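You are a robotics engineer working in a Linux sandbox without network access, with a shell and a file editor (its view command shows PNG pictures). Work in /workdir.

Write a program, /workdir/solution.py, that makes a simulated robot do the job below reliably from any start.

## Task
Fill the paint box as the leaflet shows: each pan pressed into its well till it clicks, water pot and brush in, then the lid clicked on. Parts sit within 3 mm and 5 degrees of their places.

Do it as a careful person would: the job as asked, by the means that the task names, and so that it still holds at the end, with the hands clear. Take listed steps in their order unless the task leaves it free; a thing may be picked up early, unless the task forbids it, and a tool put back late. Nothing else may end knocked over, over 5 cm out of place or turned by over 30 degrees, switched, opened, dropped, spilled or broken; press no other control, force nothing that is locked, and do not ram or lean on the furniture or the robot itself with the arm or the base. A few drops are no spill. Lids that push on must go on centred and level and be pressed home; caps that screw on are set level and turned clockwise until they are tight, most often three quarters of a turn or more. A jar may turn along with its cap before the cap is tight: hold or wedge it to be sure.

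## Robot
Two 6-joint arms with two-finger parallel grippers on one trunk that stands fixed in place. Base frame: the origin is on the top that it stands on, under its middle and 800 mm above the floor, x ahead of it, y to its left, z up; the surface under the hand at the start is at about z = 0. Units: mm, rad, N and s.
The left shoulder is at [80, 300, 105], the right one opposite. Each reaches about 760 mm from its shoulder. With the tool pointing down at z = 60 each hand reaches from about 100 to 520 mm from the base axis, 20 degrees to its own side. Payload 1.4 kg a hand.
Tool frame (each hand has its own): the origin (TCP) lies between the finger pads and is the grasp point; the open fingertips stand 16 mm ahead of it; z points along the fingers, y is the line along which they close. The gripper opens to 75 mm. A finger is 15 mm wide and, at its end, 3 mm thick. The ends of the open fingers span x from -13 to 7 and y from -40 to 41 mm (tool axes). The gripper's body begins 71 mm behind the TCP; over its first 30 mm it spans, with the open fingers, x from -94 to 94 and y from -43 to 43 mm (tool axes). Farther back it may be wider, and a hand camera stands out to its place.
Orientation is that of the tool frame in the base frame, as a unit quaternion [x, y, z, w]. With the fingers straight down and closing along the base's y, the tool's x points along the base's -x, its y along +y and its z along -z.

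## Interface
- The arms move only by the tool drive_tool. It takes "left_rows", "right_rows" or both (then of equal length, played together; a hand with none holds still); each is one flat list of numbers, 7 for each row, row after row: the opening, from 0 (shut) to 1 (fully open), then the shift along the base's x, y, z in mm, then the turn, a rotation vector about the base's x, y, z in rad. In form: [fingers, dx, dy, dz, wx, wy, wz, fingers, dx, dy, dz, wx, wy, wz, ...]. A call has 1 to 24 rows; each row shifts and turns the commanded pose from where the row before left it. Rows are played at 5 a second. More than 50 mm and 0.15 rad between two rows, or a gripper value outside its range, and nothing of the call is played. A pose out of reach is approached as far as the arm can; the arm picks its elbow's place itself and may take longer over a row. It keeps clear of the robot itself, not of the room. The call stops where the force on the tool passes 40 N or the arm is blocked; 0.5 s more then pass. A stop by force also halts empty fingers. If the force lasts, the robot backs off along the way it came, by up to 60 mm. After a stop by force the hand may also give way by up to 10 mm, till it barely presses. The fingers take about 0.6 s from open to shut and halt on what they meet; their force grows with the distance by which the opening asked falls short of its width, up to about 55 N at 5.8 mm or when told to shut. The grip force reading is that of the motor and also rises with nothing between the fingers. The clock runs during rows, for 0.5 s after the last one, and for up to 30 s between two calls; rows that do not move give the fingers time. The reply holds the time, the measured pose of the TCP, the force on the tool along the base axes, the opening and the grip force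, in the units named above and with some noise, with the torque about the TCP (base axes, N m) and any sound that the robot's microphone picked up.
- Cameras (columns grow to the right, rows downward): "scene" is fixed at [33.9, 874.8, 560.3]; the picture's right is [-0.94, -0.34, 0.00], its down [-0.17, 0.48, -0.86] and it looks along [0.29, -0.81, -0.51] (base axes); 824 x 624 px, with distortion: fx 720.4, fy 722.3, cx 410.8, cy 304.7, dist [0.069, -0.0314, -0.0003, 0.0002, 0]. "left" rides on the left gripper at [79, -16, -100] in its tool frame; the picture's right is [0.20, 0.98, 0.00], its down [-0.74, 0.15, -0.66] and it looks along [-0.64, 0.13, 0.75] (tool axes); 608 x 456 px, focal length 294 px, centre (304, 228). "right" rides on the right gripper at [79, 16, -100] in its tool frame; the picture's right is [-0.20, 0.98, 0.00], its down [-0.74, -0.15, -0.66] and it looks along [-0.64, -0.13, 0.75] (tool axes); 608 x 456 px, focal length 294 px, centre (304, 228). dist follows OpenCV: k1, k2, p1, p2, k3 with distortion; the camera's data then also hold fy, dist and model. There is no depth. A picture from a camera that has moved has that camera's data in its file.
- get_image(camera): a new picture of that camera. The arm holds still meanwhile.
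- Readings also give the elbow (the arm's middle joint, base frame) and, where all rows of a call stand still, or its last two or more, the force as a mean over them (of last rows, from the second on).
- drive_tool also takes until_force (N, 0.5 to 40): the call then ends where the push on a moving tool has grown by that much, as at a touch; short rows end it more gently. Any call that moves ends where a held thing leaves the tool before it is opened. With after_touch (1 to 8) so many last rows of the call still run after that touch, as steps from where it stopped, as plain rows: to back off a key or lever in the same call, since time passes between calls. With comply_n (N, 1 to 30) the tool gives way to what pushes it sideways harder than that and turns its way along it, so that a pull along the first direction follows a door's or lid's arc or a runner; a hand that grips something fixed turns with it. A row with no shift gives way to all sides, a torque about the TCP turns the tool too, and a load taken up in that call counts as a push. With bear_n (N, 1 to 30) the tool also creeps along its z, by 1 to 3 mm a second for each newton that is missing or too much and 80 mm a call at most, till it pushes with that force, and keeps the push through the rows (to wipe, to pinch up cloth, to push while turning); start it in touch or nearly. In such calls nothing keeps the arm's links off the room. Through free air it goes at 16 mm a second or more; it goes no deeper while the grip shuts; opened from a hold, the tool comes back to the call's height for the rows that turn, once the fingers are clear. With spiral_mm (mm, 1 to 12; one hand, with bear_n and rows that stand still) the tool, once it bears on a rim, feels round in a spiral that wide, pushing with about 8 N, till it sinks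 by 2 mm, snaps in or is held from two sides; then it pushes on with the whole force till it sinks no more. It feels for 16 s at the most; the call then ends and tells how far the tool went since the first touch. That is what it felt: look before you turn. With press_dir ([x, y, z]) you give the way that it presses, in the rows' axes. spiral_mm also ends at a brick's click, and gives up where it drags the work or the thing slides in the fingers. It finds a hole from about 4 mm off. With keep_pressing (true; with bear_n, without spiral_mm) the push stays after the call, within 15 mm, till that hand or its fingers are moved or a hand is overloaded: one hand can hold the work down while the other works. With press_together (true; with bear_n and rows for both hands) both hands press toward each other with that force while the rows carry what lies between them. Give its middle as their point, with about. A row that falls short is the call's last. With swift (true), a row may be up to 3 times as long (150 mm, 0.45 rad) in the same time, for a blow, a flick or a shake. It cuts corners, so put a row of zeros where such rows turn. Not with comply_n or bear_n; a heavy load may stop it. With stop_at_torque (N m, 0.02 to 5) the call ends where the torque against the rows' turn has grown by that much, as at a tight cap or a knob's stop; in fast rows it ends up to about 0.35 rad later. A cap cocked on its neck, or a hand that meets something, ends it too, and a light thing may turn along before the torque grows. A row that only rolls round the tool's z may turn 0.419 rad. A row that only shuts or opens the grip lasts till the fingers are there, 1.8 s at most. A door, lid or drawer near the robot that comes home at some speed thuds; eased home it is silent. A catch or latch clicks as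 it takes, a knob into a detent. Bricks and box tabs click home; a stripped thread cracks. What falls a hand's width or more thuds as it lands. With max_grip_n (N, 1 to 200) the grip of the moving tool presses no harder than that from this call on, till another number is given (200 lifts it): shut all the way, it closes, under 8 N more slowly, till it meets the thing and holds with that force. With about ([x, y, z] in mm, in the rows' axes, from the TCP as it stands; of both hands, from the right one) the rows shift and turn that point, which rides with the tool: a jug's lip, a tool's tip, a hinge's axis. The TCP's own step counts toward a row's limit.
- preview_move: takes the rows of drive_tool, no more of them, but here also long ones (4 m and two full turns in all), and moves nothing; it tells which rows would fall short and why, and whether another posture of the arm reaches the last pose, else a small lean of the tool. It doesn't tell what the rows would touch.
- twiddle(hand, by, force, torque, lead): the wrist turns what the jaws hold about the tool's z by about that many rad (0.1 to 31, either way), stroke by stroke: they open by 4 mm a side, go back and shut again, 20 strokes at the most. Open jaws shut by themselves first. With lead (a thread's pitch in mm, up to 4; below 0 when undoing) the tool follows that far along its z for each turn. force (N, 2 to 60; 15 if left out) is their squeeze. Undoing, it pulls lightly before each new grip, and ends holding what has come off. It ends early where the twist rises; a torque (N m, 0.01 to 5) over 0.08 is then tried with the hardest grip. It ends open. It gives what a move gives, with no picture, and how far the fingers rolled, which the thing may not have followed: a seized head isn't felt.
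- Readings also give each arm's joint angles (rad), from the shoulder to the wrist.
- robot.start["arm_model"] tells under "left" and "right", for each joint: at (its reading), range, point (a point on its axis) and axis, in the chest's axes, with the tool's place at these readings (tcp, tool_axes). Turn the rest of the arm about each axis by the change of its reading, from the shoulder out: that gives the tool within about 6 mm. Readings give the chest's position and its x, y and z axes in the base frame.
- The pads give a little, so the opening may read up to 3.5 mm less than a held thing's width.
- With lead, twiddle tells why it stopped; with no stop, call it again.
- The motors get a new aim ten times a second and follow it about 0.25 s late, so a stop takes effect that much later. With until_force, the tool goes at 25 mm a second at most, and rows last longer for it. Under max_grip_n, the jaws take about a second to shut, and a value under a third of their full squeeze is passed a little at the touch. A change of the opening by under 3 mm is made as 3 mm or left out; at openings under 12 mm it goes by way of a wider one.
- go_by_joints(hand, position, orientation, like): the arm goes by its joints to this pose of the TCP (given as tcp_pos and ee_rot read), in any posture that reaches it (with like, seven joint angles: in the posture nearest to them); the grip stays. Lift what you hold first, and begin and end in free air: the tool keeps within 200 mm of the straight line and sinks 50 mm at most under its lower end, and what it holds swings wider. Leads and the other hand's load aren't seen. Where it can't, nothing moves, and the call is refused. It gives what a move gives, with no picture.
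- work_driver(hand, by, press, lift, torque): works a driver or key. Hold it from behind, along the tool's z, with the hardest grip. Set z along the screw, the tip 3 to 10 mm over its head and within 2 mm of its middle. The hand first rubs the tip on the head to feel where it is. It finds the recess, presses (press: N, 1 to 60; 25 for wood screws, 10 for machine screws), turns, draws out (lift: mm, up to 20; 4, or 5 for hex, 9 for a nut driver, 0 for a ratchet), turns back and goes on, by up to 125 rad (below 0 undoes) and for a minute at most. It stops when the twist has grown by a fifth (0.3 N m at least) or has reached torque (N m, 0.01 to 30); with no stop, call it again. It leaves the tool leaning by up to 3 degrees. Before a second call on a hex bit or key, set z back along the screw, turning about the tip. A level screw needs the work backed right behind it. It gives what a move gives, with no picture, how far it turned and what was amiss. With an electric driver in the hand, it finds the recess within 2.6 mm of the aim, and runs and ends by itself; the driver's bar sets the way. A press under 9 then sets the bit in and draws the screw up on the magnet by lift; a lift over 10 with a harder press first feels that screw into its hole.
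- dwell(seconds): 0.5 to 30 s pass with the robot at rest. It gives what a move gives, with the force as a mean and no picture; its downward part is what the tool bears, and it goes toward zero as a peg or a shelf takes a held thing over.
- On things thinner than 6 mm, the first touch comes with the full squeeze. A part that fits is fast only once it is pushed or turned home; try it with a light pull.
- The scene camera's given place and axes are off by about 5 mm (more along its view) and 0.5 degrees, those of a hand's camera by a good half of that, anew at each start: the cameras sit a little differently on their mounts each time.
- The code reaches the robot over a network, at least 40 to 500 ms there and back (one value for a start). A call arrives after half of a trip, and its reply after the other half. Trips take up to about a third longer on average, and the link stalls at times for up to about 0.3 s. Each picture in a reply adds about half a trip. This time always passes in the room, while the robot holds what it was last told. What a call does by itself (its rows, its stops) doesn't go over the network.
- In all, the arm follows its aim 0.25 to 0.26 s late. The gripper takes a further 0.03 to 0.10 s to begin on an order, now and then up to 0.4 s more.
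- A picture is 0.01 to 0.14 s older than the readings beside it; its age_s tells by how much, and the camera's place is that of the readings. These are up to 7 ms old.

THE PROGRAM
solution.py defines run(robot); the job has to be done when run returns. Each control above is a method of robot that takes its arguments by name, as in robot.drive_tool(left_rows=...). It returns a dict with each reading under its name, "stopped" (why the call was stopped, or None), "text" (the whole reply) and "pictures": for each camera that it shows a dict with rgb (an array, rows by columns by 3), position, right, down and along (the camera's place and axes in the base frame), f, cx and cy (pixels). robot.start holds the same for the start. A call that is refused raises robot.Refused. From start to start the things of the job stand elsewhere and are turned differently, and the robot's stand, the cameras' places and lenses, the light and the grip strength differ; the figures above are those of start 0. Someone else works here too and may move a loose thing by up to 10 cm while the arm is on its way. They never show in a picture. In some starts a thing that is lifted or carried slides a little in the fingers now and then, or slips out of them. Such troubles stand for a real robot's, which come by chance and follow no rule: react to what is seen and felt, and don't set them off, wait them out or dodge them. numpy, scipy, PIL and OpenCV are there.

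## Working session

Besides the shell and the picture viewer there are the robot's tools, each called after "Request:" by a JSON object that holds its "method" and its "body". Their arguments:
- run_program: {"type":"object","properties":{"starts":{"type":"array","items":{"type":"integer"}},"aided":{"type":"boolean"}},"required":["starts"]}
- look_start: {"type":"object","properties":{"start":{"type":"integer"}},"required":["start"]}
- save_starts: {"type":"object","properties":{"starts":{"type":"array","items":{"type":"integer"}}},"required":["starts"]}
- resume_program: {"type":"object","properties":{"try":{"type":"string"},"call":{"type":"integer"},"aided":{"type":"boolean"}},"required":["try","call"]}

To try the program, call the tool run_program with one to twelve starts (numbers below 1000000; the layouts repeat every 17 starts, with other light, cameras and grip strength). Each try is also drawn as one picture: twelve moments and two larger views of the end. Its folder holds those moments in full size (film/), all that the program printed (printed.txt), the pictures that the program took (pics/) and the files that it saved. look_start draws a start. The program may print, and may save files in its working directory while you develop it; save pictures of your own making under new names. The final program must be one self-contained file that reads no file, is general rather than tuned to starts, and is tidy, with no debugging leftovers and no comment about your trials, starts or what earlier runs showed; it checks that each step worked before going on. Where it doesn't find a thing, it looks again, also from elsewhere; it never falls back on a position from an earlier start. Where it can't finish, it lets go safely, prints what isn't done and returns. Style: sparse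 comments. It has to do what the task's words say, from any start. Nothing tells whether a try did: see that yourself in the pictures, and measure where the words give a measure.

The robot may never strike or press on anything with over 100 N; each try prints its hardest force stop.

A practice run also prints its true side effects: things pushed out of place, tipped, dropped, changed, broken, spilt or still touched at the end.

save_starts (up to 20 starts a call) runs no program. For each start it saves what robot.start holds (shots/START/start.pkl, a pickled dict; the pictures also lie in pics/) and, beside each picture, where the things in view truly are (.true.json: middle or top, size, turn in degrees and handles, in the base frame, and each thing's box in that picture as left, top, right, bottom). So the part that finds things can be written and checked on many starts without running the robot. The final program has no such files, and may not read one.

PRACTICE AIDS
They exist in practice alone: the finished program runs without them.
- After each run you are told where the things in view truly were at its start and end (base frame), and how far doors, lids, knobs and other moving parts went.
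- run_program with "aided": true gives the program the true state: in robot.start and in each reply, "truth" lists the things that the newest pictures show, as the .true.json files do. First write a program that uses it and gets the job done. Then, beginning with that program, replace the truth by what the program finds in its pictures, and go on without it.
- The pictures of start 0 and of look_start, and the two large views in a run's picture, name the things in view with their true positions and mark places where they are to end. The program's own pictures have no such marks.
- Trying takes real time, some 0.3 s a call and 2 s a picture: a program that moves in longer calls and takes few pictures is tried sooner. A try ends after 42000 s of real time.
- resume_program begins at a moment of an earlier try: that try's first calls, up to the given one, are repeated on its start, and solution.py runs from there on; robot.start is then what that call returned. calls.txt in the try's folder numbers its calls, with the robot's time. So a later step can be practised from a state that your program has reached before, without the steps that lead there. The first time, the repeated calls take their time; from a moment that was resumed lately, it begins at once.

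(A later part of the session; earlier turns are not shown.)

```bash
cd /workdir && cat src/a_base.py src/b_arm.py
```

```text
"""Fills the paint box: eight pans, the water pot, the brush and the lid. Units: mm, rad, N."""
import collections
import contextlib
import itertools
import re

import cv2
import numpy as np
from scipy.spatial.transform import Rotation

EX, EY, EZ = np.eye(3)


class Trouble(Exception):
    """A step did not work."""


class Lost(Trouble):
    """A search has turned up nothing."""


def pose(p=(0, 0, 0), R=None):
    T = np.eye(4)
    T[:3, 3] = p
    if R is not None:
        T[:3, :3] = R
    return T


def spin(w):
    return Rotation.from_rotvec(w).as_matrix()


def turn(axis, degrees):
    return pose(R=spin(np.asarray(axis, float) * np.radians(degrees)))


def rotvec(R):
    return Rotation.from_matrix(R).as_rotvec()


def turns(axis, degrees):
    return np.array([turn(axis, a) for a in degrees])


def products(A, B):
    return (np.asarray(A)[:, None] @ np.asarray(B)[None]).reshape(-1, 4, 4)


def inv(T):
    return pose(-T[:3, :3].T @ T[:3, 3], T[:3, :3].T)


def apply(T, P):
    return np.asarray(P, float) @ T[:3, :3].T + T[:3, 3]


def apply_all(poses, P):
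    return np.asarray(P, float) @ poses[..., :3, :3].swapaxes(-1, -2) + poses[..., None, :3, 3]


def offset(A, B):
    """Shift and turn, in world axes, that take pose A to pose B."""
    return np.r_[B[:3, 3] - A[:3, 3], rotvec(B[:3, :3] @ A[:3, :3].T)]


def nudged(T, d):
    return pose(T[:3, 3] + d[:3], spin(d[3:]) @ T[:3, :3])


def raised(T, dz):
    return pose((0, 0, dz)) @ T


def drawn_back(T, d):
    return T @ pose((0, 0, -d))


def apart(A, B):
    """How far two poses differ, in mm and degrees."""
    d = offset(A, B)
    return np.array([norm(d[:3]), np.degrees(norm(d[3:]))])


def norm(v):
    return np.linalg.norm(v, axis=-1)


def unit(v):
    return v / np.maximum(norm(v), 1e-9)[..., None]


def heading(T):
    return np.degrees(np.arctan2(T[1, 0], T[0, 0]))


def lean(T):
    return np.degrees(np.arccos(np.clip(T[..., 2, 2], -1, 1)))


def flat(p, degrees):
    return pose(p) @ turn(EZ, degrees)


def ramp(x, low, high):
    return np.clip((x - low) / (high - low), 0, 1)


def corners(low, high):
    return np.array(list(itertools.product(*zip(low, high))), float)


def ring(radius, z, n=24):
    a = np.arange(n) * 2 * np.pi / n
    return np.c_[radius * np.cos(a), radius * np.sin(a), np.full(n, float(z))]


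def box_distance(X, half):
    d = abs(X) - half
    return norm(np.maximum(d, 0)) + np.minimum(d.max(-1), 0)


DOWN = pose(R=np.diag([-1.0, 1, -1]))  # a tool that points down, its camera on the -x side


def picture_pose(picture):
    axes = np.array([picture["right"], picture["down"], picture["along"]], float).T
    return pose(picture["position"], spin(rotvec(axes)))


FINGER = np.array([(8, 0, 14), (8, 2, 14), (-7, 0, 16), (-7, 2, 16), (8, 6, -7), (8, 0, -60), (8, 22, -60),
                   (-90, 0, -60), (-90, 10, -60)], float)  # corners, in the tool's frame with the jaws shut


def hand_points(gap):
    """Points all over the fingers and the underside of the hand."""
    P = []
    for z in (15, 9, 2, -6, -16, -28, -43, -60):
        rear, front = -7 - 1.1 * (15 - z), np.interp(z, (-60, -7, 15), (22, 6, 3))
        for s in np.linspace(0, 1, 3 + (15 - z) // 18):
            thick = front + s * (np.interp(z, (-60, 15), (10, 3)) - front)
            P += [(8 + s * (rear - 8), side * (gap / 2 + thick), z) for side in (1, -1)]
    P += itertools.product(np.linspace(-94, 94, 9), (-43, -15, 15, 43), [-71])
    return np.array(P + list(itertools.product([100], (-38, 0, 38), (-85, -115))), float)


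class Arm:
    """One arm. Its poses are the best estimate of where the tool truly is, not the readings."""

    FRICTION = np.array([5.0, 16.5, 11.0, 9.5, 10.5, 9.5]) * 1e-3  # how far a joint trails its command
    FINE = np.array([2.0, 2.5, 2.5, 2.5, 2.5, 4.0]) * 1e-3  # smaller moves are not tried
    STIFFNESS = np.array([80.0, 80.0, 80.0, 10.0, 10.0, 10.0])  # N m / rad
    LEVER = np.array([1, 1, 1, 200.0, 200.0, 200.0])

    def __init__(self, robot, side):
        self.robot, self.side = robot, side
        self.sign = 1 if side == "left" else -1
        model = robot.start["arm_model"][side]
        chest = pose(robot.start["chest position"], np.array(robot.start["chest axes"], float).T)
        self.used = [i for i, (low, high) in enumerate(model["range"]) if high > low]
        self.zero = np.array(model["at"])[self.used]
        self.low, self.high = np.array(model["range"])[self.used].T
        self.points = apply(chest, model["point"])[self.used]
        self.axes = unit(np.array(model["axis"])[self.used]) @ chest[:3, :3].T
        self.cross = np.array([np.cross(np.eye(3), a) for a in self.axes])
        self.home = chest @ pose(model["tcp"], spin(rotvec(np.array(model["tool_axes"]).T)))
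        self.bias = np.zeros(6)
        self.grip = 1.0
        self.white = np.ones(3)
        self.load = self.width = None  # the thing in the fingers
        self.hold = self.grasped = None  # its pose in the tool's frame: as last seen, and as it was taken
        self.clicks = 0
        self.take(robot.start)
        self.command = self.q.copy()
        self.read_mount = inv(self.fk(self.q)) @ picture_pose(robot.start["pictures"][side])
        self.mount = self.read_mount.copy()

    def chain(self, q):
        """The tool's pose, and the joints' axes and places, for one set of joint angles or many."""
        a = np.asarray(q, float) - self.zero
        R, t = np.broadcast_to(np.eye(3), a.shape[:-1] + (3, 3)), np.zeros(a.shape[:-1] + (3,))
        axes, points = [], []
        for i, K in enumerate(self.cross):
            axes.append(R @ self.axes[i])
            points.append(R @ self.points[i] + t)
            angle = a[..., i, None, None]
            R = R @ (np.eye(3) + np.sin(angle) * K + (1 - np.cos(angle)) * (K @ K))
            t = points[-1] - R @ self.points[i]
        T = np.zeros(a.shape[:-1] + (4, 4))
        T[..., :3, :3], T[..., :3, 3], T[..., 3, 3] = R @ self.home[:3, :3], R @ self.home[:3, 3] + t, 1
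        return T, np.stack(axes, -2), np.stack(points, -2)

    def fk(self, q):
        return self.chain(q)[0]

    def jacobian(self, q):
        T, axes, points = self.chain(q)
        return T, np.swapaxes(np.concatenate([np.cross(axes, T[..., None, :3, 3] - points), axes], -1), -1, -2)

    def ik(self, T, q=None):
        """Joint angles for one pose or many, without regard to limits, and how far they miss."""
        shape, T = np.shape(T)[:-2], np.reshape(T, (-1, 4, 4))
        if q is None:
            d = T[:, :2, 3] - 45 * T[:, :2, 0] - 165 * T[:, :2, 2] - self.points[0, :2]
            bearing = np.arctan2(d[:, 1], d[:, 0])
            roll = np.arctan2(T[:, 0, 1], T[:, 1, 1]) + bearing
            q = np.zeros((len(T), 6)) + [0, 0.5, 1.5, 1.1, 1.57, 0]
            q[:, 0] = bearing * self.axes[0, 2]
            q[:, 5] = -((roll + np.pi) % (2 * np.pi) - np.pi) * np.sign(self.axes[5, 2])
        q, miss, todo = np.zeros((len(T), 6)) + q, np.zeros(len(T)), np.arange(len(T))
        for _ in range(20):
            now, J = self.jacobian(q[todo])
            e = np.c_[T[todo, :3, 3] - now[:, :3, 3], rotvec(T[todo, :3, :3] @ now[:, :3, :3].swapaxes(1, 2))] * self.LEVER
            miss[todo] = norm(e)
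            J = J * self.LEVER[:, None]
            step = np.linalg.solve(J.swapaxes(1, 2) @ J + 60 * np.eye(6), J.swapaxes(1, 2) @ e[..., None])[..., 0]
            q[todo] += step * np.minimum(1, 0.4 / np.maximum(abs(step).max(1, keepdims=True), 1e-9))
            todo = todo[miss[todo] > 0.1]
            if not len(todo):
                break
        return q.reshape(shape + (6,)), miss.reshape(shape)

    def solve(self, T, q=None):
        """Readings at which the tool truly has pose T, and their room (rad) to the joints' ends and the robot."""
        q, miss = self.ik(T, None if q is None else q + self.bias)
        q = q - self.bias
        room = np.minimum(q - self.low, self.high - q)
        room[..., 2] = np.minimum(room[..., 2], 0.5 * (q[..., 2] - 0.3))
        return q, np.where(miss < 0.5, np.minimum(room.min(-1), self.elbow_room(q) / 250), -1.0)

    def elbow_room(self, q):
        """How far the hand stays from the upper arm and from the post in the middle of the stand."""
        T, _, points = self.chain(q)
        X = apply_all(T, [(70, -20 * self.sign, -130), (0, 45, -60), (0, -45, -60), (-110, 40, -70), (-110, -40, -70)])
        shoulder, upper = points[..., 1:2, :], points[..., 2:3, :] - points[..., 1:2, :]
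        s = np.clip(((X - shoulder) * upper).sum(-1) / (upper ** 2).sum(-1), 0, 1)
        return np.minimum(norm(X - shoulder - s[..., None] * upper) - 70, norm(X[..., :2]) - 64).min(-1)

    def take(self, reply):
        s = self.side
        read = pose(reply[s + "_tcp_pos"], Rotation.from_quat(reply[s + "_ee_rot"]).as_matrix())
        self.q = self.ik(read, np.array(reply[s + "_joint angles"])[self.used])[0]
        self.gap, self.reply = reply[s + "_finger_gap"], reply

    @property
    def tool(self):
        return self.fk(self.q + self.bias)

    def sync(self):
        """Makes the commanded pose known again; the hand has to be free."""
        self.command = np.clip(self.q, self.low + 0.03, self.high - 0.03)
        T, like = self.fk(self.command), np.zeros(7)
        like[self.used] = self.command
        with contextlib.suppress(self.robot.Refused):
            self.take(self.robot.go_by_joints(hand=self.side, position=T[:3, 3].tolist(), like=like.tolist(),
                                              orientation=Rotation.from_matrix(T[:3, :3]).as_quat().tolist()))

    def send(self, commands, **options):
        """Plays joint commands, one a row."""
        commands = np.clip(commands, self.low + 0.004, self.high - 0.004)
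        poses = self.fk(np.vstack([self.command, commands]))
        rows = []
        for A, B in zip(poses, poses[1:]):
            d = offset(A, B)
            n = int(max(norm(d[:3]) / 48, norm(d[3:]) / 0.145)) + 1
            rows += [[self.grip, *(d / n)]] * n
        for i in range(0, len(rows), 24):
            reply = self.robot.drive_tool(**{self.side + "_rows": np.ravel(rows[i:i + 24]).tolist()}, **options)
            self.take(reply)
            self.clicks += bool(re.search("heard:.*(snap|click)", reply["text"]))
            if reply["stopped"] or "out of reach" in reply["text"]:
                self.command = self.q.copy()
                raise Trouble(f"the {self.side} hand was stopped: {reply['stopped'] or 'out of reach'}")
        self.command = commands[-1]

    def follow(self, path, still=2):
        """Runs along readings, each command leading by what the joint's friction will hold back."""
        lead, last, commands = self.command - self.q, self.q, []
        for q in path:
            way = np.sign(q - last)
            most = np.where(abs(q - self.q) < 0.015, 1.8, 1.0) * self.FRICTION
            moving = abs(q - last) > self.FINE
            lead = np.where(moving, way * np.clip(way * lead, self.FRICTION, most), np.clip(lead, -self.FRICTION, self.FRICTION))
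            last = np.where(moving, q, last)
            commands.append(last + lead)
        self.send(commands + commands[-1:] * still)

    def move(self, goal, step=30.0, still=2):
        """Goes straight to a pose."""
        d = offset(self.tool, goal)
        n = int(max(norm(d[:3]) / step, norm(d[3:]) / min(0.12, step / 150))) + 1
        path, room = self.solve(np.array([nudged(self.tool, d * (i + 1) / n) for i in range(n)]), self.q)
        if room.min() < -0.03:
            raise Trouble(f"the {self.side} hand cannot reach")
        self.follow(path, still)

    def rise(self, height):
        """Lifts the tool, leaning it outward where the reach ends."""
        q = self.at_height(self.q, self.tool[2, 3] + height)
        self.follow(np.linspace(self.q, q, int(height / 9) + 2)[1:])

    def place(self, goal, step=8.0, within=1.2, tries=3):
        """Moves, then trims the readings until they are within so many mm."""
        for _ in range(tries):
            self.move(goal, step)
            d = offset(self.tool, goal)
            if norm(d[:3]) < within and norm(d[3:]) < 0.012 * within:
                break

    def outward(self, point):
        """A frame at the point with its x pointing away from the shoulder."""
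        dx, dy = point[:2] - self.points[0, :2]
        return flat(point, np.degrees(np.arctan2(dy, dx)))

    def at_height(self, q, height):
        """Readings for the same pose no lower than a height, leant outward as far as the reach needs."""
        T = self.fk(q + self.bias)
        if T[2, 3] > height - 1:
            return q
        T = raised(T, height - T[2, 3])
        F = self.outward(T[:3, 3])
        options, room = self.solve(np.array([F @ turn(EY, -a) @ inv(F) @ T for a in range(0, 45, 3)]), q)
        return options[np.argmax(np.minimum(room, 0.04))]

    def route(self, goal, height):
        """Readings that lead up to a height, over and down to the readings given."""
        def between(a, b):
            n = int(max(norm(offset(self.fk(a), self.fk(b))[:3]) / 32, abs(b - a).max() / 0.13)) + 1
            return list(np.linspace(a, b, n + 1)[1:])

        up, over = self.at_height(self.q, height), self.at_height(goal, height)
        way = [self.at_height(q, height - 5) for q in between(up, over)]
        return np.array(between(self.q, up) + [up] + way + [over] + between(over, goal))

    def effort(self, force, point):
        """The change of command that makes a blocked tool push with this force at this point."""
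        T, J = self.jacobian(self.q + self.bias)
        return (J[:3] + np.cross(J[3:].T, point - T[:3, 3]).T).T @ force / 1000 / self.STIFFNESS

    def press(self, point, forces):
        """Pushes down ever harder until something clicks, then eases off. Tells whether it clicked."""
        rest, push, clicks, last = self.command, self.effort(-EZ, point), self.clicks, 0
        for force in forces:
            self.send([rest + push * f for f in ((last + force) / 2, force, force, force)])
            last = force
            if self.clicks > clicks:
                break
        self.send([rest + push * f for f in np.linspace(last, 0, 5)[1:]])
        return self.clicks > clicks

    def fingers(self, gap, force=None):
        self.grip = float(np.clip(gap / 75, 0, 1))
        self.send([self.command] * (6 if force else 3), **({"max_grip_n": force} if force else {}))

    def look(self):
        picture = self.robot.get_image(camera=self.side)["pictures"][self.side]
        self.q = self.ik(picture_pose(picture) @ inv(self.read_mount), self.q)[0]
        return self.view(picture, self.q, self.gap)

    def view(self, picture, q, gap):
        """The picture taken at these readings, with the hand itself marked as hiding the rest."""
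        tool = self.fk(q + self.bias)
        view = View(picture, tool @ self.mount, self.white)
        view.arm, view.q, view.gap = self, q, gap
        for side in (1, -1):
            view.hide(apply(tool, (FINGER + [0, gap / 2, 0]) * [1, side, 1]), 3)
        view.hide(apply(tool, corners((-94, -60, -64), (2, 60, -75))), 3)
        return view
```

```bash
cd /workdir && cat src/g_job.py
```

```text
class Planner:
    """Chooses the hand and the grasp, and a place to put a thing down between where no grasp serves both ends."""

    def __init__(self, bench, thing):
        self.bench, self.thing = bench, thing

    def rate(self, poses, spare, lift, box_top=0.0, tilt=38, wanted=None):
        """Costs of each arm and grasp for the thing at each pose, with the fingers that much wider than it."""
        thing = self.thing
        tools = np.asarray(poses)[:, None] @ thing.grasps
        costs = np.full((2,) + tools.shape[:2], np.inf)
        leaning = 180 - lean(tools)
        i, g = np.nonzero((leaning < tilt) & (True if wanted is None else wanted))
        if not len(i):
            return costs
        widths = np.round([thing.width(k) for k in range(len(thing.grasps))])[g]
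        floor = np.minimum([thing.bottom(T) for T in poses], BOARD_TOP)[i]
        clear = np.zeros(len(i))
        for width in set(widths):
            for k in np.array_split(np.flatnonzero(widths == width), 1 + len(i) // 500):
                X = apply_all(tools[i[k], g[k]], hand_points(width + spare))
                clear[k] = np.minimum(self.bench.room(X, thing, box_top), 2 + X[..., 2] - floor[k, None]).min(-1)
        i, g, clear = i[clear > 0.5], g[clear > 0.5], clear[clear > 0.5]
        for a, arm in enumerate(self.bench.arms if len(i) else ()):
            room = arm.solve(tools[i, g])[1]
            for other in (raised(tools[i, g], lift), drawn_back(tools[i, g], 0.8 * lift)):
                if (room > 0.025).any():
                    room[room > 0.025] = np.minimum(room[room > 0.025], arm.solve(other[room > 0.025])[1] + 0.02)
            cost = (leaning[i, g] / 30) ** 2 + 2 * ramp(-clear, -9, 0) ** 2 + 1.5 * ramp(-room, -0.12, -0.02) ** 2
            costs[a, i, g] = np.where(room > 0.025, cost, np.inf)
        return costs

    def seat_costs(self):
        thing = self.thing
        costs = self.rate(raised(self.bench.box @ thing.seats, max(thing.steps[-1][1], 0)), 5, thing.depth + 0.5 * thing.lift, -7, 26)
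        return costs + (180 - lean(thing.seats[:, None] @ thing.grasps)) / 25

    def plan(self, T):
        """The arm, the grasp, and either a seat in the box or a pose in which to put the thing down."""
        thing = self.thing
        take = self.rate([T], 14, thing.lift)[:, 0] + thing.failures
        seats = self.seat_costs()
        total = take[:, None] + seats
        if total.min() < 6:
            a, s, g = np.unravel_index(total.argmin(), total.shape)
            return self.bench.arms[a], g, thing.seats[s], None
        for attitudes in (thing.rests[:1], thing.rests):
            cost, a, g, release = self.detour(take, seats.min(1), attitudes)
            if cost + 2 < total.min():
                return self.bench.arms[a], g, None, release
            if total.min() < np.inf:
                a, s, g = np.unravel_index(total.argmin(), total.shape)
                return self.bench.arms[a], g, thing.seats[s], None
        raise Trouble(f"there is no way to take the {thing.name}")

    def detour(self, take, seat, attitudes):
        """The best first step of a way to the seat that puts the thing down up to three times."""
        thing = self.thing
        rests, releases, owner, extra = [], [], [], []
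        for spot, yaw, R in itertools.product(self.bench.free_spots(thing), range(0, 360, 45), attitudes):
            upright = lean(R) < 1
            tips = (0,) if len(thing.rests) == 1 else (0, 16, -16, 30, -30) if upright else (0, 16, -16)
            for axis, tip in [(EX, 0)] + list(itertools.product((EX, EY), tips[1:])):
                T = flat(spot, yaw) @ turn(axis, tip) @ R
                releases.append(raised(T, BOARD_TOP - thing.bottom(T)))
                owner.append(len(rests))
                extra.append(abs(tip) / 12 + (not upright))
            T = flat(spot, yaw) @ R
            rests.append(raised(T, BOARD_TOP - thing.bottom(T)))
        if not rests:
            return np.inf, 0, 0, None
        rounds = 2 * (len(attitudes) > 1)
        retake = self.rate(rests, 14, thing.lift, wanted=None if rounds else np.isfinite(seat).any(0))
        leave = self.rate(releases, 10, 20, wanted=None if rounds else np.isfinite(take).any(0)) + np.array(extra)[:, None]
        value = (retake + seat[:, None]).min((0, 2))
        for _ in range(rounds):
            onward = (leave + value[owner, None]).min(1) + 3
            value = np.minimum(value, (retake + onward[:, None]).min((0, 2)))
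        total = take[:, None] + leave + value[owner, None]
        a, r, g = np.unravel_index(total.argmin(), total.shape)
        return total.min(), a, g, releases[r]


class Job:
    def __init__(self, robot):
        self.bench = Bench(robot)

    def stow(self, thing):
        """Brings one thing to its place, starting afresh from a look at it whenever a step has not worked."""
        misses = 0
        for _ in range(12):
            try:
                self.advance(thing)
            except Trouble as trouble:
                print(f"{thing.name}: {trouble}")
                self.recover()
                misses += isinstance(trouble, Lost)
            if thing.seated:
                return
            if misses == 2:
                break
        raise Trouble(f"the {thing.name} could not be put in its place")

    def advance(self, thing):
        bench = self.bench
        T = bench.find(thing)
        if norm(T[:3, 3] - (bench.box @ thing.seat)[:3, 3]) < 12 and self.finish(thing):
            return
        arm, g, seat, release = Planner(bench, thing).plan(T)
        thing.failures[bench.arms.index(arm), g] += 0.7
        self.pick(arm, thing, T, g)
        if seat is None:
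            self.put_down(arm, release)
        else:
            self.insert(arm, seat)
            self.finish(thing, arm)

    def pick(self, arm, thing, T, g):
        bench, grasp, width = self.bench, thing.grasps[g], thing.width(g)
        arm.grip = (width + 14) / 75
        bench.travel(arm, drawn_back(T @ grasp, 0.8 * thing.lift))
        view = arm.look()
        bench.notice(view, thing)
        same = thing.fit(view, T, Prior(T, (4, 4, 1.5), 0.3 + 2.5 * np.array([lean(T) > 2, lean(T) > 2, 1])))
        others = [s._replace(T=thing.like(s.T, T)) for s in thing.leads if s.eye is view.eye and s.edges > 1.2 * same.edges]
        best = max(others + [same], key=lambda s: s.edges)
        if best.mark < 0.35 or (apart(best.T, T) > (12, 12)).any():
            raise Trouble("it does not lie as it seemed to")
        T = best.T
        thing.leads = [best]
        arm.move(drawn_back(T @ grasp, 16), 10)
        arm.place(T @ grasp, 6)
        hold = inv(arm.tool) @ T
        arm.fingers(0, thing.squeeze)
        arm.load, arm.width, thing.clicked = thing, width, False
        arm.hold = arm.grasped = pose((hold[0, 3], 0, hold[2, 3]), grasp[:3, :3].T)
        self.check_grip(arm)
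        arm.rise(thing.lift)
        self.check_grip(arm)
        thing.leads = []

    def check_grip(self, arm):
        if not -5 < arm.gap - arm.width < 2.5:
            raise Trouble("the fingers do not hold it as they should")

    def view_load(self, arm):
        """Measures how the thing sits in the fingers, where it may have slid. Gives the picture."""
        self.check_grip(arm)
        thing, view, tool = arm.load, arm.look(), arm.tool

        def fit(hold, shift):
            T = tool @ hold
            return thing.fit(view, T, Prior(T, shift, (1, thing.give / 3, 1.5), tool[:3, :3]), shaded=True)

        best = fit(arm.grasped, (1.5, 0.6, 1.2))
        slides = itertools.product((-5, 0, 5), (0, 4, 8), (-thing.give, 0, thing.give)) if best.mark < 0.8 else ()
        slid = max((fit(pose((x, 0, 12 + z)) @ turn(EY, pitch) @ pose((0, 0, -12)) @ arm.grasped, (3, 0.6, 2.5))
                    for x, z, pitch in slides), key=lambda s: s.edges, default=best)
        if slid.edges > 1.25 * best.edges and slid.mark > best.mark + 0.12:
            best, arm.grasped = slid, inv(tool) @ slid.T
        if best.mark < 0.3:
            raise Trouble("it cannot be made out in the fingers")
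        arm.hold = inv(tool) @ best.T
        for part in thing.parts:
            view.hide(apply(best.T, part.hull), 4)
        return view

    def let_go(self, arm, spare=12):
        thing, T = arm.load, arm.tool @ arm.hold
        arm.load = None
        arm.fingers(arm.width + spare)
        thing.leads = [Sighting(T, 0.5, 0.0, T[:3, 3])]
        arm.move(drawn_back(arm.tool, 14), 7, 0)
        arm.rise(thing.lift)

    def put_down(self, arm, release):
        bench, thing = self.bench, arm.load
        bench.travel(arm, raised(release @ inv(arm.hold), 20))
        bench.notice(self.view_load(arm))
        if bench.room(apply(release, thing.shell())).min() < 3:
            raise Trouble("its new place is taken")
        arm.move(raised(release, 0.5) @ inv(arm.hold), 5)
        self.let_go(arm)

    def insert(self, arm, seat):
        """Puts the load into its place; where that has not worked, lifts it and tries again."""
        thing, tried = arm.load, []
        for _ in range(4):
            if self.enter(arm, seat, tried):
                break
            self.check_grip(arm)
            if len(tried) < 4:
                arm.rise(thing.depth + 14)
        self.let_go(arm, 5)

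    def enter(self, arm, seat, tried):
        """Sets one corner in with a margin, draws it against the walls, lowers the rest and presses."""
        bench, thing = self.bench, arm.load
        box, entries, first = bench.box, thing.entries(), thing.steps[0][0]

        def on_way(k, shift, height, share):
            corner, way, tilt = entries[k]
            return box @ seat @ pose(corner + shift * way + height * EZ, spin(share * tilt)) @ pose(-corner) @ inv(arm.hold)

        def merit(k):
            poses = np.array([on_way(k, first, height, 1) for height in (thing.steps[0][1], thing.lift)])
            room = bench.room(apply_all(poses, hand_points(arm.gap)), box_top=-3).min()
            return min(arm.solve(poses)[1].min() * 100, 8) + min(room, 6) - 1.5 * tried.count(k) + bench.random.uniform(0, 0.5)

        k = max(range(len(entries)), key=merit)
        tried.append(k)
        for _ in range(3):
            bench.travel(arm, on_way(k, first, thing.lift, 1))
            before, box = box, bench.sight_box(self.view_load(arm))
            box = bench.find_box(arm) if box is None else box
            if apart(box, before)[0] < 10:
                break
        for height in (12, 4):
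            arm.place(on_way(k, first, thing.depth + height, 1), 8, 1.5 if height > 4 else 0.8)
            before, box = box, bench.sight_box(self.view_load(arm))
            if box is None or apart(box, before)[0] > 10:
                raise Trouble("the box is not where it was")
        clicks = arm.clicks
        arm.place(on_way(k, first, max(thing.depth + 1.5, thing.steps[0][1]), 1), 2, 0.7, 2)
        for step in thing.steps:
            arm.move(on_way(k, *step), 1.5)
        bench.calibration.loosen()
        if thing.forces and arm.clicks == clicks:
            arm.press((arm.tool @ arm.hold)[:3, 3], thing.forces)
        thing.clicked = arm.clicks > clicks
        miss = offset(on_way(k, *thing.steps[-1]), arm.tool)
        return thing.clicked if thing.clicks else miss[2] < 4 and norm(miss[:2]) < 3

    def misfit(self, thing, view):
        """How far a thing seems to be from its place in the box, as a share of what is allowed."""
        box = self.bench.sight_box(view, also=thing)
        if box is None:
            return np.inf
        seat = box @ thing.seat
        guesses = [seat] + [seat @ L for L in leanings(6, 4) * (thing.give > 6)]
        s = max((thing.fit(view, T, Prior(T, *thing.play, seat[:3, :3]), thing.depth - thing.half[2] + 0.5, True)
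                 for T in guesses), key=lambda s: s.edges * (1.1 if lean(s.T) < 3 else 1))
        T = thing.like(s.T, seat)
        return (np.r_[abs(apply(inv(seat), T[:3, 3])), apart(T, seat)[1]] / thing.allowed).max() if s.mark > 0.35 else np.inf

    def finish(self, thing, arm=None):
        """Checks that a thing is in its place, and presses it home with the fingertips if it has not clicked."""
        bench = self.bench
        point = apply(bench.box @ thing.seat, thing.aim)
        arm = arm or bench.nearest(point)

        def in_place():
            return any(self.misfit(thing, bench.see(arm, point, thing.distance, twist)) < 1 + thing.clicked for twist in (0, 50))

        if not in_place():
            return False
        if thing.clicks and not thing.clicked:
            self.push_home(arm, thing)
            if not in_place():
                return False
        thing.seated, thing.leads = True, []
        return True

    def push_home(self, arm, thing):
        bench = self.bench
        top = apply(bench.box @ thing.seat, (0, 0, thing.hull[:, 2].max()))
        options = np.array([drawn_back(arm.outward(top) @ turn(EY, -a) @ DOWN, 15) for a in range(0, 33, 4)])
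        goal = options[np.argmax(np.minimum(arm.solve(raised(options, 20))[1], 0.06))]
        arm.grip = 0.1
        bench.travel(arm, raised(goal, 20))
        arm.place(raised(goal, 6))
        arm.move(goal, 3)
        thing.clicked = arm.press(top, thing.forces)
        arm.rise(25)

    def recover(self):
        """Frees the hand at work and puts down what it holds."""
        bench, arm = self.bench, self.bench.busy
        if arm is None:
            return
        thing = arm.load
        if thing and arm.gap < arm.width - 6:
            arm.load = None
            below = np.r_[arm.tool[:2, 3], BOARD_TOP + thing.height]
            thing.leads = [Sighting(pose(below), 0.45, 0.0, below)]
        with contextlib.suppress(Trouble):
            arm.rise(20)
        arm.sync()
        if arm.load:
            self.set_aside(arm)

    def set_aside(self, arm):
        bench, thing = self.bench, arm.load
        T = arm.tool @ arm.hold
        options = []
        for spot, yaw in itertools.product(bench.free_spots(thing, 12), range(0, 360, 30)):
            for R in (np.eye(4), pose(R=T[:3, :3])):
                release = flat(spot, yaw) @ R
                options.append(raised(release, BOARD_TOP + 1 - thing.bottom(release)) @ inv(arm.hold))
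        with contextlib.suppress(Trouble):
            if options:
                options = np.array(options)
                good = np.minimum(arm.solve(raised(options, 20))[1] / 0.04, bench.clearance(arm, raised(options, 12)) / 8)
                goal = options[np.argmax(np.minimum(good, 1) - ramp(180 - lean(options), 30, 50))]
                bench.travel(arm, raised(goal, 20))
                arm.move(goal, 5)
        with contextlib.suppress(Trouble):
            self.let_go(arm)


def run(robot):
    job = Job(robot)
    bench = job.bench
    try:
        bench.explore()
        for thing in bench.things:
            job.stow(thing)
    except Trouble as trouble:
        print(trouble)
        job.recover()
    with contextlib.suppress(Trouble):
        if bench.busy:
            bench.busy.grip = 1.0
            bench.park(bench.busy)
    left = [thing.name for thing in bench.things if not thing.seated]
    print("Not done: " + ", ".join(left) if left else "The paint box is filled and shut.")
```

```bash
cd /workdir && cat src/c_view.py src/d_box.py
```

```text
# hue and its spread, least saturation, range of brightness
PAINTS = {"yellow": (58, 11, 0.33, 0.1, 2), "orange": (21, 10.5, 0.38, 0.22, 2), "red": (0, 11, 0.42, 0.08, 2),
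          "pink": (-30, 19, 0.12, 0.2, 2), "purple": (268, 21, 0.28, 0.06, 2), "blue": (229, 16, 0.38, 0.06, 2),
          "green": (118, 36, 0.28, 0.06, 2), "brown": (16, 11.5, 0.27, 0.05, 0.62), "teal": (178, 24, 0.33, -1, 2),
          "gold": (44, 10, 0.55, 0.2, 2), "knob": (23, 10.5, 0.36, 0.2, 2), "black": (0, 360, -1, -1, 0.2),
          "wood": (36, 14, 0.16, 0.12, 2)}


class View:
    """A picture with its camera's pose."""

    def __init__(self, picture, T, white=1.0):
        self.place(T)
        self.picture, self.maps = picture, {}
        self.rgb = cv2.GaussianBlur(np.asarray(picture["rgb"], np.float32), (0, 0), 0.7)
        self.hsv = cv2.cvtColor((self.rgb / white / 255).astype(np.float32), cv2.COLOR_RGB2HSV)
        self.hidden = np.zeros(self.rgb.shape[:2], np.uint8)
        self.f = np.array([picture["f"], picture.get("fy", picture["f"])])
        self.centre = np.array([picture["cx"], picture["cy"]])
        self.k = np.asarray(picture["dist"])[:2] if picture.get("dist") is not None else np.zeros(2)

    def place(self, T):
        self.T, self.eye = T, T[:3, 3]

    def paint(self, name):
        """How far each pixel has this colour, from 0 to 1."""
        if name not in self.maps:
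            h, s, v = cv2.split(self.hsv)
            if name == "white":
                share = ramp(-s, -0.3, -0.17) * ramp(v / cv2.blur(v, (61, 61)).clip(0.1, 0.6), 0.3, 1.3)
            else:
                hue, spread, saturation, dark, bright = PAINTS[name]
                share = (ramp(-abs((h - hue + 180) % 360 - 180), -1.25 * spread, -0.75 * spread)
                         * ramp(s - saturation, -0.06, 0.06) * ramp(v - dark, -0.04, 0.04) * ramp(bright - v, -0.06, 0.06))
            self.maps[name] = share.astype(np.float32)
        return self.maps[name]

    def hide(self, X, grow=2):
        """Marks what lies behind the hull of these points."""
        X = X[(X - self.eye) @ self.T[:3, 2] > 5]
        if len(X) > 2:
            hull = cv2.convexHull(np.round(np.clip(self.project(X), -3000, 3000) * 8).astype(np.int32))
            cv2.fillConvexPoly(self.hidden, hull, 1, shift=3)
            cv2.polylines(self.hidden, [hull], True, 1, 2 * grow + 1, shift=3)

    def shows(self, uv, border=3):
        h, w = self.hidden.shape
        u, v = np.round(uv[..., 0]).astype(int), np.round(uv[..., 1]).astype(int)
        inside = (u >= border) & (v >= border) & (u < w - border) & (v < h - border)
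        return inside & (self.hidden[np.clip(v, 0, h - 1), np.clip(u, 0, w - 1)] == 0)

    def project(self, P):
        X = (np.asarray(P, float) - self.T[:3, 3]) @ self.T[:3, :3]
        xy = X[..., :2] / np.maximum(X[..., 2:], 1.0)
        r2 = np.minimum((xy ** 2).sum(-1, keepdims=True), 1.5)
        return xy * (1 + self.k[0] * r2 + self.k[1] * r2 * r2) * self.f + self.centre

    def ray(self, uv):
        xy = seen = (np.asarray(uv, float) - self.centre) / self.f
        for _ in range(5):
            r2 = (xy ** 2).sum(-1, keepdims=True)
            xy = seen / (1 + self.k[0] * r2 + self.k[1] * r2 * r2)
        return unit(np.concatenate([xy, np.ones_like(xy[..., :1])], -1) @ self.T[:3, :3].T)

    def hit(self, uv, z):
        d = self.ray(uv)
        return self.T[:3, 3] + d * ((z - self.T[2, 3]) / np.minimum(d[..., 2:], -1e-3))

    def sample(self, image, P):
        """The picture's values at a grid of points in space."""
        uv = self.project(P).astype(np.float32)
        return cv2.remap(image, uv[..., 0], uv[..., 1], cv2.INTER_LINEAR)

    def across(self, X, tangent, outward):
        """Picture places of edge points, and the directions across the edge."""
        uv = self.project(X)
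        t = unit(self.project(X + 0.3 * tangent) - uv)
        n = np.c_[-t[:, 1], t[:, 0]]
        return uv, n * np.where(((self.project(X + 0.3 * outward) - uv) * n).sum(1) < 0, -1, 1)[:, None]


def depth_in(polygon, uv):
    """How far points lie inside a convex polygon."""
    hull = cv2.convexHull(polygon.astype(np.float32))[:, 0]
    t = unit(np.roll(hull, -1, 0) - hull)
    return (t[:, 0] * (uv[:, None, 1] - hull[:, 1]) - t[:, 1] * (uv[:, None, 0] - hull[:, 0])).min(1)


def profiles(image, uv, n, steps, smear=1.2):
    """The picture along lines across an edge, averaged along the edge."""
    t = np.c_[-n[:, 1], n[:, 0]]
    along = np.arange(-smear, smear + 0.01, 1.2)
    at = uv[:, None] + n[:, None] * steps[:, None] + (t * along[:, None, None])[:, :, None]
    at = at.reshape(-1, len(steps), 2).astype(np.float32)
    values = cv2.remap(image, at[..., 0], at[..., 1], cv2.INTER_LINEAR, borderMode=cv2.BORDER_REPLICATE)
    return values.reshape(len(along), len(uv), *values.shape[1:]).mean(0)


def crest(g, k, climb=2):
    """The place of each row's peak next to index k, to a fraction of a step."""
    i = np.arange(len(k))
    k = np.clip(k, 1, g.shape[1] - 2)
    for _ in range(climb):
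        k = np.clip(k + (g[i, k + 1] > g[i, k]) * 1 - (g[i, k - 1] > g[i, k]) * 1, 1, g.shape[1] - 2)
    a, b, c = g[i, k - 1], g[i, k], g[i, k + 1]
    return k + np.clip(0.5 * (a - c) / np.minimum(a - 2 * b + c, -1e-6), -0.6, 0.6)


class Prior:
    """What is known of a pose beforehand: spreads (mm, degrees) along the given axes."""

    def __init__(self, T, shift, degrees, axes=np.eye(3)):
        self.T = T
        self.W = np.kron(np.eye(2), axes.T) / np.r_[np.zeros(3) + shift, np.radians(np.zeros(3) + degrees)][:, None]

    def cost(self, T):
        return float(((self.W @ offset(self.T, T)) ** 2).sum())


def adjust(T, view, P, found, n, weight, prior, scale):
    """Moves a pose so that its edge points P fall on the edges found. Gives pose, misses and information."""
    for _ in range(4):
        X = apply(T, P)
        uv = view.project(X)
        r = ((uv - found) * n).sum(1)
        g = np.stack([((view.project(X + 0.01 * e) - uv) * n).sum(1) * 100 for e in np.eye(3)], 1)
        J = np.c_[g, np.cross(X - T[:3, 3], g)]
        w = weight / (1 + (r / scale) ** 2) ** 2
        H = J.T @ (J * w[:, None]) + prior.W.T @ prior.W
        T = nudged(T, -np.linalg.solve(H, J.T @ (w * r) + prior.W.T @ prior.W @ offset(prior.T, T)))
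    return T, ((view.project(apply(T, P)) - found) * n).sum(1), H


# The paint box, measured from the middle of its top; its x is short and points from the groove to the wells.
BOX_TOP, BOARD_TOP = 28.0, 9.0
BOX_HALF = np.array([59.4, 102.0])
WELLS = {colour: (x, 80.1 - 38 * i)
         for x, row in ((32.6, ("yellow", "orange", "red", "pink")), (-16.4, ("purple", "blue", "green", "brown")))
         for i, colour in enumerate(row)}
WELL_HALF, WELL_DEPTH = np.array([17.0, 11.5]), 6.0
POT_WELL, POT_WELL_RADIUS = (13.6, -74.9), 18.5
GROOVE, GROOVE_HALF = (-47.4, 0.1), np.array([6.6, 76.9])


def box_edges():
    """Points on the rims of the box's top, the way onto the white top from each, and whose rim it is."""
    rows = []

    def rectangle(name, middle, half, way):
        for axis, s in itertools.product((0, 1), (1, -1)):
            reach = half[1 - axis] - 1.8
            for t in np.linspace(-reach, reach, int(reach / 1.9) + 2):
                p, n = np.r_[middle, 0.0], np.zeros(3)
                p[axis] += s * half[axis]
                p[1 - axis] += t
                n[axis] = s * way
                rows.append((p, n, name))

    for colour, middle in WELLS.items():
        rectangle(colour + " pan", middle, WELL_HALF, 1)
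    rectangle("brush", GROOVE, GROOVE_HALF, 1)
    rectangle("rim", (0, 0), BOX_HALF, -1)
    rows += [(np.r_[POT_WELL, 0] + POT_WELL_RADIUS * n, n, "water pot") for n in ring(1, 0, 28)]
    return tuple(np.array(column) for column in zip(*rows))


BOX_P, BOX_N, BOX_OWNER = box_edges()


def plan_grid(half_x, half_y, cell):
    return np.stack(np.meshgrid(np.arange(-half_x, half_x + 0.01, cell), np.arange(-half_y, half_y + 0.01, cell),
                                [0.0], indexing="ij"), -1)[:, :, 0]


def box_drawing(degrees, scale, half, cell):
    """How bright the box looks from above, turned and scaled."""
    P = apply(turn(EZ, -degrees), plan_grid(*half, cell))[..., :2] / scale
    image = np.where((abs(P) < BOX_HALF).all(-1), 1.0, 0.35)
    for middle in WELLS.values():
        image[(abs(P - middle) < WELL_HALF).all(-1)] = 0.72
    image[(abs(P - GROOVE) < GROOVE_HALF).all(-1) | (norm(P - POT_WELL) < POT_WELL_RADIUS)] = 0.75
    return image.astype(np.float32)


def detail(image, valid, width):
    valid = valid.astype(np.float32)
    mean = cv2.GaussianBlur(image * valid, (0, 0), width) / np.maximum(cv2.GaussianBlur(valid, (0, 0), width), 1e-3)
    return (image - mean) * valid


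def match_box(view, T, spread, angles, scales=(1.0,), cell=1.5):
    """The level box pose within so many mm of T that agrees best with the picture."""
    half = (78, 120) if max(np.abs(angles)) < 15 else (135, 135)
    seen = view.sample(view.rgb.min(2), apply(T, plan_grid(half[0] + spread, half[1] + spread, cell)))
    seen = detail(seen, seen > 40, 9 / cell)
    best = (-np.inf,)
    for a, s in itertools.product(angles, scales):
        drawing = box_drawing(a, s, half, cell)
        _, value, _, at = cv2.minMaxLoc(cv2.matchTemplate(seen, detail(drawing, drawing > 0, 9 / cell), cv2.TM_CCORR))
        best = max(best, (value / s, a, s, at))
    _, a, s, at = best
    found = T @ flat((at[1] * cell - spread, at[0] * cell - spread, 0), a)
    return pose(view.eye + (found[:3, 3] - view.eye) / s, found[:3, :3])


def box_features(view, T, filled):
    """The edges that the picture should have against the box's white top: points, tangents and ways onto the white."""
    eye = apply(inv(T), view.eye)
    shown = ~np.isin(BOX_OWNER, [thing.name for thing in filled])
    P, m, rim = BOX_P[shown], BOX_N[shown], BOX_OWNER[shown] == "rim"
    slant = ((eye - P) * m).sum(1) / eye[2]
    P[rim & (slant < 0.45)] -= 3 * m[rim & (slant < 0.45)] + 6 * EZ  # there the ledge for the lid shows beyond the top
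    P[rim & (slant < -0.03), 2] = BOARD_TOP - BOX_TOP
    rows = [(P, np.cross(m, EZ), m)]
    for thing in filled:
        if thing.name.endswith("pan"):
            P, t, m = thing.parts[0].outline(view, T @ thing.seat, 7)
            rows.append((apply(thing.seat, P[P[:, 2] > 6]), *(v[P[:, 2] > 6] @ thing.seat[:3, :3].T for v in (t, m))))
    P, t, m = (np.concatenate(column) for column in zip(*rows))
    uv, free = view.project(apply(T, P)), np.ones(len(P), bool)
    for thing in filled:
        own = (P[:, 2] > 0) & (norm(P - thing.seat[:3, 3]) < 22)
        for part in thing.parts:
            free &= own | (depth_in(view.project(apply(T @ thing.seat, part.hull)), uv) < -3)
    free &= view.shows(uv, 4)
    return P[free], t[free], m[free]


def fit_box(view, T, filled=(), reaches=(7, 5, 3, 2, 2)):
    """Fits the box's edges. Gives the pose, the number and share of edge points that fit, and the information."""
    grey = view.rgb.min(2)
    prior = Prior(T, 15, 4)
    for reach in reaches:
        P, t, m = box_features(view, T, filled)
        if len(P) < 30:
            return T, 0, 0.0, None
        uv, n = view.across(apply(T, P), t @ T[:3, :3].T, m @ T[:3, :3].T)
        steps = np.arange(-reach - 2, reach + 2.01, 0.5)
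        p = profiles(grey, uv, n, steps)
        white = np.percentile(p.max(1), 60)
        slope = p[:, 3:-1] - p[:, 1:-3]
        score = ((np.minimum(slope, 0.12 * white) + 0.1 * slope) * (p[:, 4:] > np.where(P[:, 2:] < -9, 0.25, 0.7) * white)
                 * np.exp(-0.6 * (steps[2:-2] / reach) ** 2))
        found = uv + n * (steps[2] + 0.5 * crest(slope, score.argmax(1)))[:, None]
        ok = score.max(1) > 0.02 * white
        T, r, H = adjust(T, view, P, found, n, ok * np.where(P[:, 2] == 0, 2.0, 1.0), prior, max(0.25 * reach, 0.7))
    good = int((ok & (abs(r) < np.where(P[:, 2] == 0, 0.9, 1.4))).sum())
    return T, good, good / len(P), H


def search_box(view, filled=()):
    """Looks for the box anywhere in a picture. Gives the number of edge points that fit, and the pose."""
    middle = pose(view.hit(view.centre * (1, 0.7), BOX_TOP))
    rough = match_box(view, middle, 150, range(0, 360, 6), cell=3)
    found = [fit_box(view, match_box(view, rough @ turn(EZ, a), 15, range(-4, 5, 4), (0.93, 1, 1.07)), filled) for a in (0, 180)]
    return max(((edges * (share > 0.6), T) for T, edges, share, _ in found), key=lambda pair: pair[0])


def box_white(views, box):
    """The colour cast of a camera, from the box's white top."""
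    P = apply(box, plan_grid(56, 98, 2))
    colours = np.vstack([view.sample(view.rgb, P)[view.shows(view.project(P))] for view in views])
    colours = colours[(colours.min(1) > 110) & (colours.max(1) < 245)]
    return np.median(colours / colours.mean(1, keepdims=True), 0) if len(colours) > 50 else np.ones(3)


TIP = np.array([8.0, 38.5, 13.0])  # where the silhouette of an open finger peaks, in the tool's frame


def mount_from_tips(arm, views):
    """The camera's true place on the tool, from views with open fingers: only they are dark in all of them."""
    brightest = np.max([view.rgb.max(2) for view in views], 0)
    camera = View(views[0].picture, arm.read_mount)
    tips = TIP * [[1, -1, 1], [1, 1, 1]]
    peaks = []
    for u, v in np.round(camera.project(tips)).astype(int):
        patch = cv2.resize(brightest[v - 22:v + 36, u - 26:u + 27], None, fx=4, fy=4)
        dark, light = np.percentile(patch[150:], 10), np.percentile(patch[:100], 40)
        labels = cv2.connectedComponents((patch < (dark + light) / 2).astype(np.uint8))[1]
        if light < dark + 50 or not labels[-1].any():
            return None
        rows, columns = np.nonzero(labels == np.bincount(labels[-1][labels[-1] > 0]).argmax())
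        peaks.append([u - 26.4 + columns[rows < rows.min() + 6].mean() / 4, v - 22.5 + rows.min() / 4])
    d = camera.ray(np.array(peaks))
    t = np.linalg.lstsq(np.c_[d[0], -d[1]], tips[0] - tips[1], rcond=None)[0]
    error = camera.eye + t @ d / 2 - tips.mean(0)
    if norm(t[0] * d[0] - t[1] * d[1] - tips[0] + tips[1]) > 1.3 or norm(error) > 14:
        return None
    return pose(-error) @ arm.read_mount


class Calibration:
    """Kalman filter for both arms' joint offsets and the box's place, fed with sightings of the box."""

    def __init__(self, arms, box):
        self.arms, self.box = arms, box
        self.P = np.diag(np.r_[np.tile([0.025, 0.025, 0.025, 0.035, 0.025, 0.025], 2), 12, 12, 0.03] ** 2)

    def loosen(self):
        """The box has been touched and may have slid."""
        self.P[12:, 12:] += np.diag([2.0, 2.0, 0.015]) ** 2

    def add(self, view, seen, information):
        """Takes in a sighting; gives the best estimate of the box's pose in the terms of this arm, as it stands."""
        arm = view.arm
        relative = inv(view.T) @ seen
        T, J = arm.jacobian(view.q + arm.bias)
        seen = T @ arm.mount @ relative
        J[:3] += np.cross(J[3:].T, seen[:3, 3] - T[:3, 3]).T
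        first = 6 * self.arms.index(arm)
        H = np.zeros((6, 15))
        H[:, first:first + 6], H[[0, 1, 5], [12, 13, 14]] = J, -1
        blur = 6 * np.linalg.inv(information)
        noise = blur + 0.005 ** 2 * J @ J.T + np.diag([0.3] * 3 + [1e-5] * 3)
        miss = offset(seen, self.box)
        if miss @ np.linalg.solve(H @ self.P @ H.T + noise, miss) > 30:
            self.P[12:, 12:] += np.diag([30.0, 30.0, 0.2]) ** 2
        trust = np.linalg.inv(H @ self.P @ H.T + noise)
        relative = inv(T @ arm.mount) @ nudged(seen, blur @ trust @ miss)
        K = self.P @ H.T @ trust
        change = K @ miss
        self.P = (np.eye(15) - K @ H) @ self.P
        for i, each in enumerate(self.arms):
            each.bias = each.bias + change[6 * i:6 * i + 6]
        self.box = nudged(self.box, np.r_[change[12:14], 0, 0, 0, change[14]])
        view.place(arm.fk(view.q + arm.bias) @ arm.mount)
        return view.T @ relative
```

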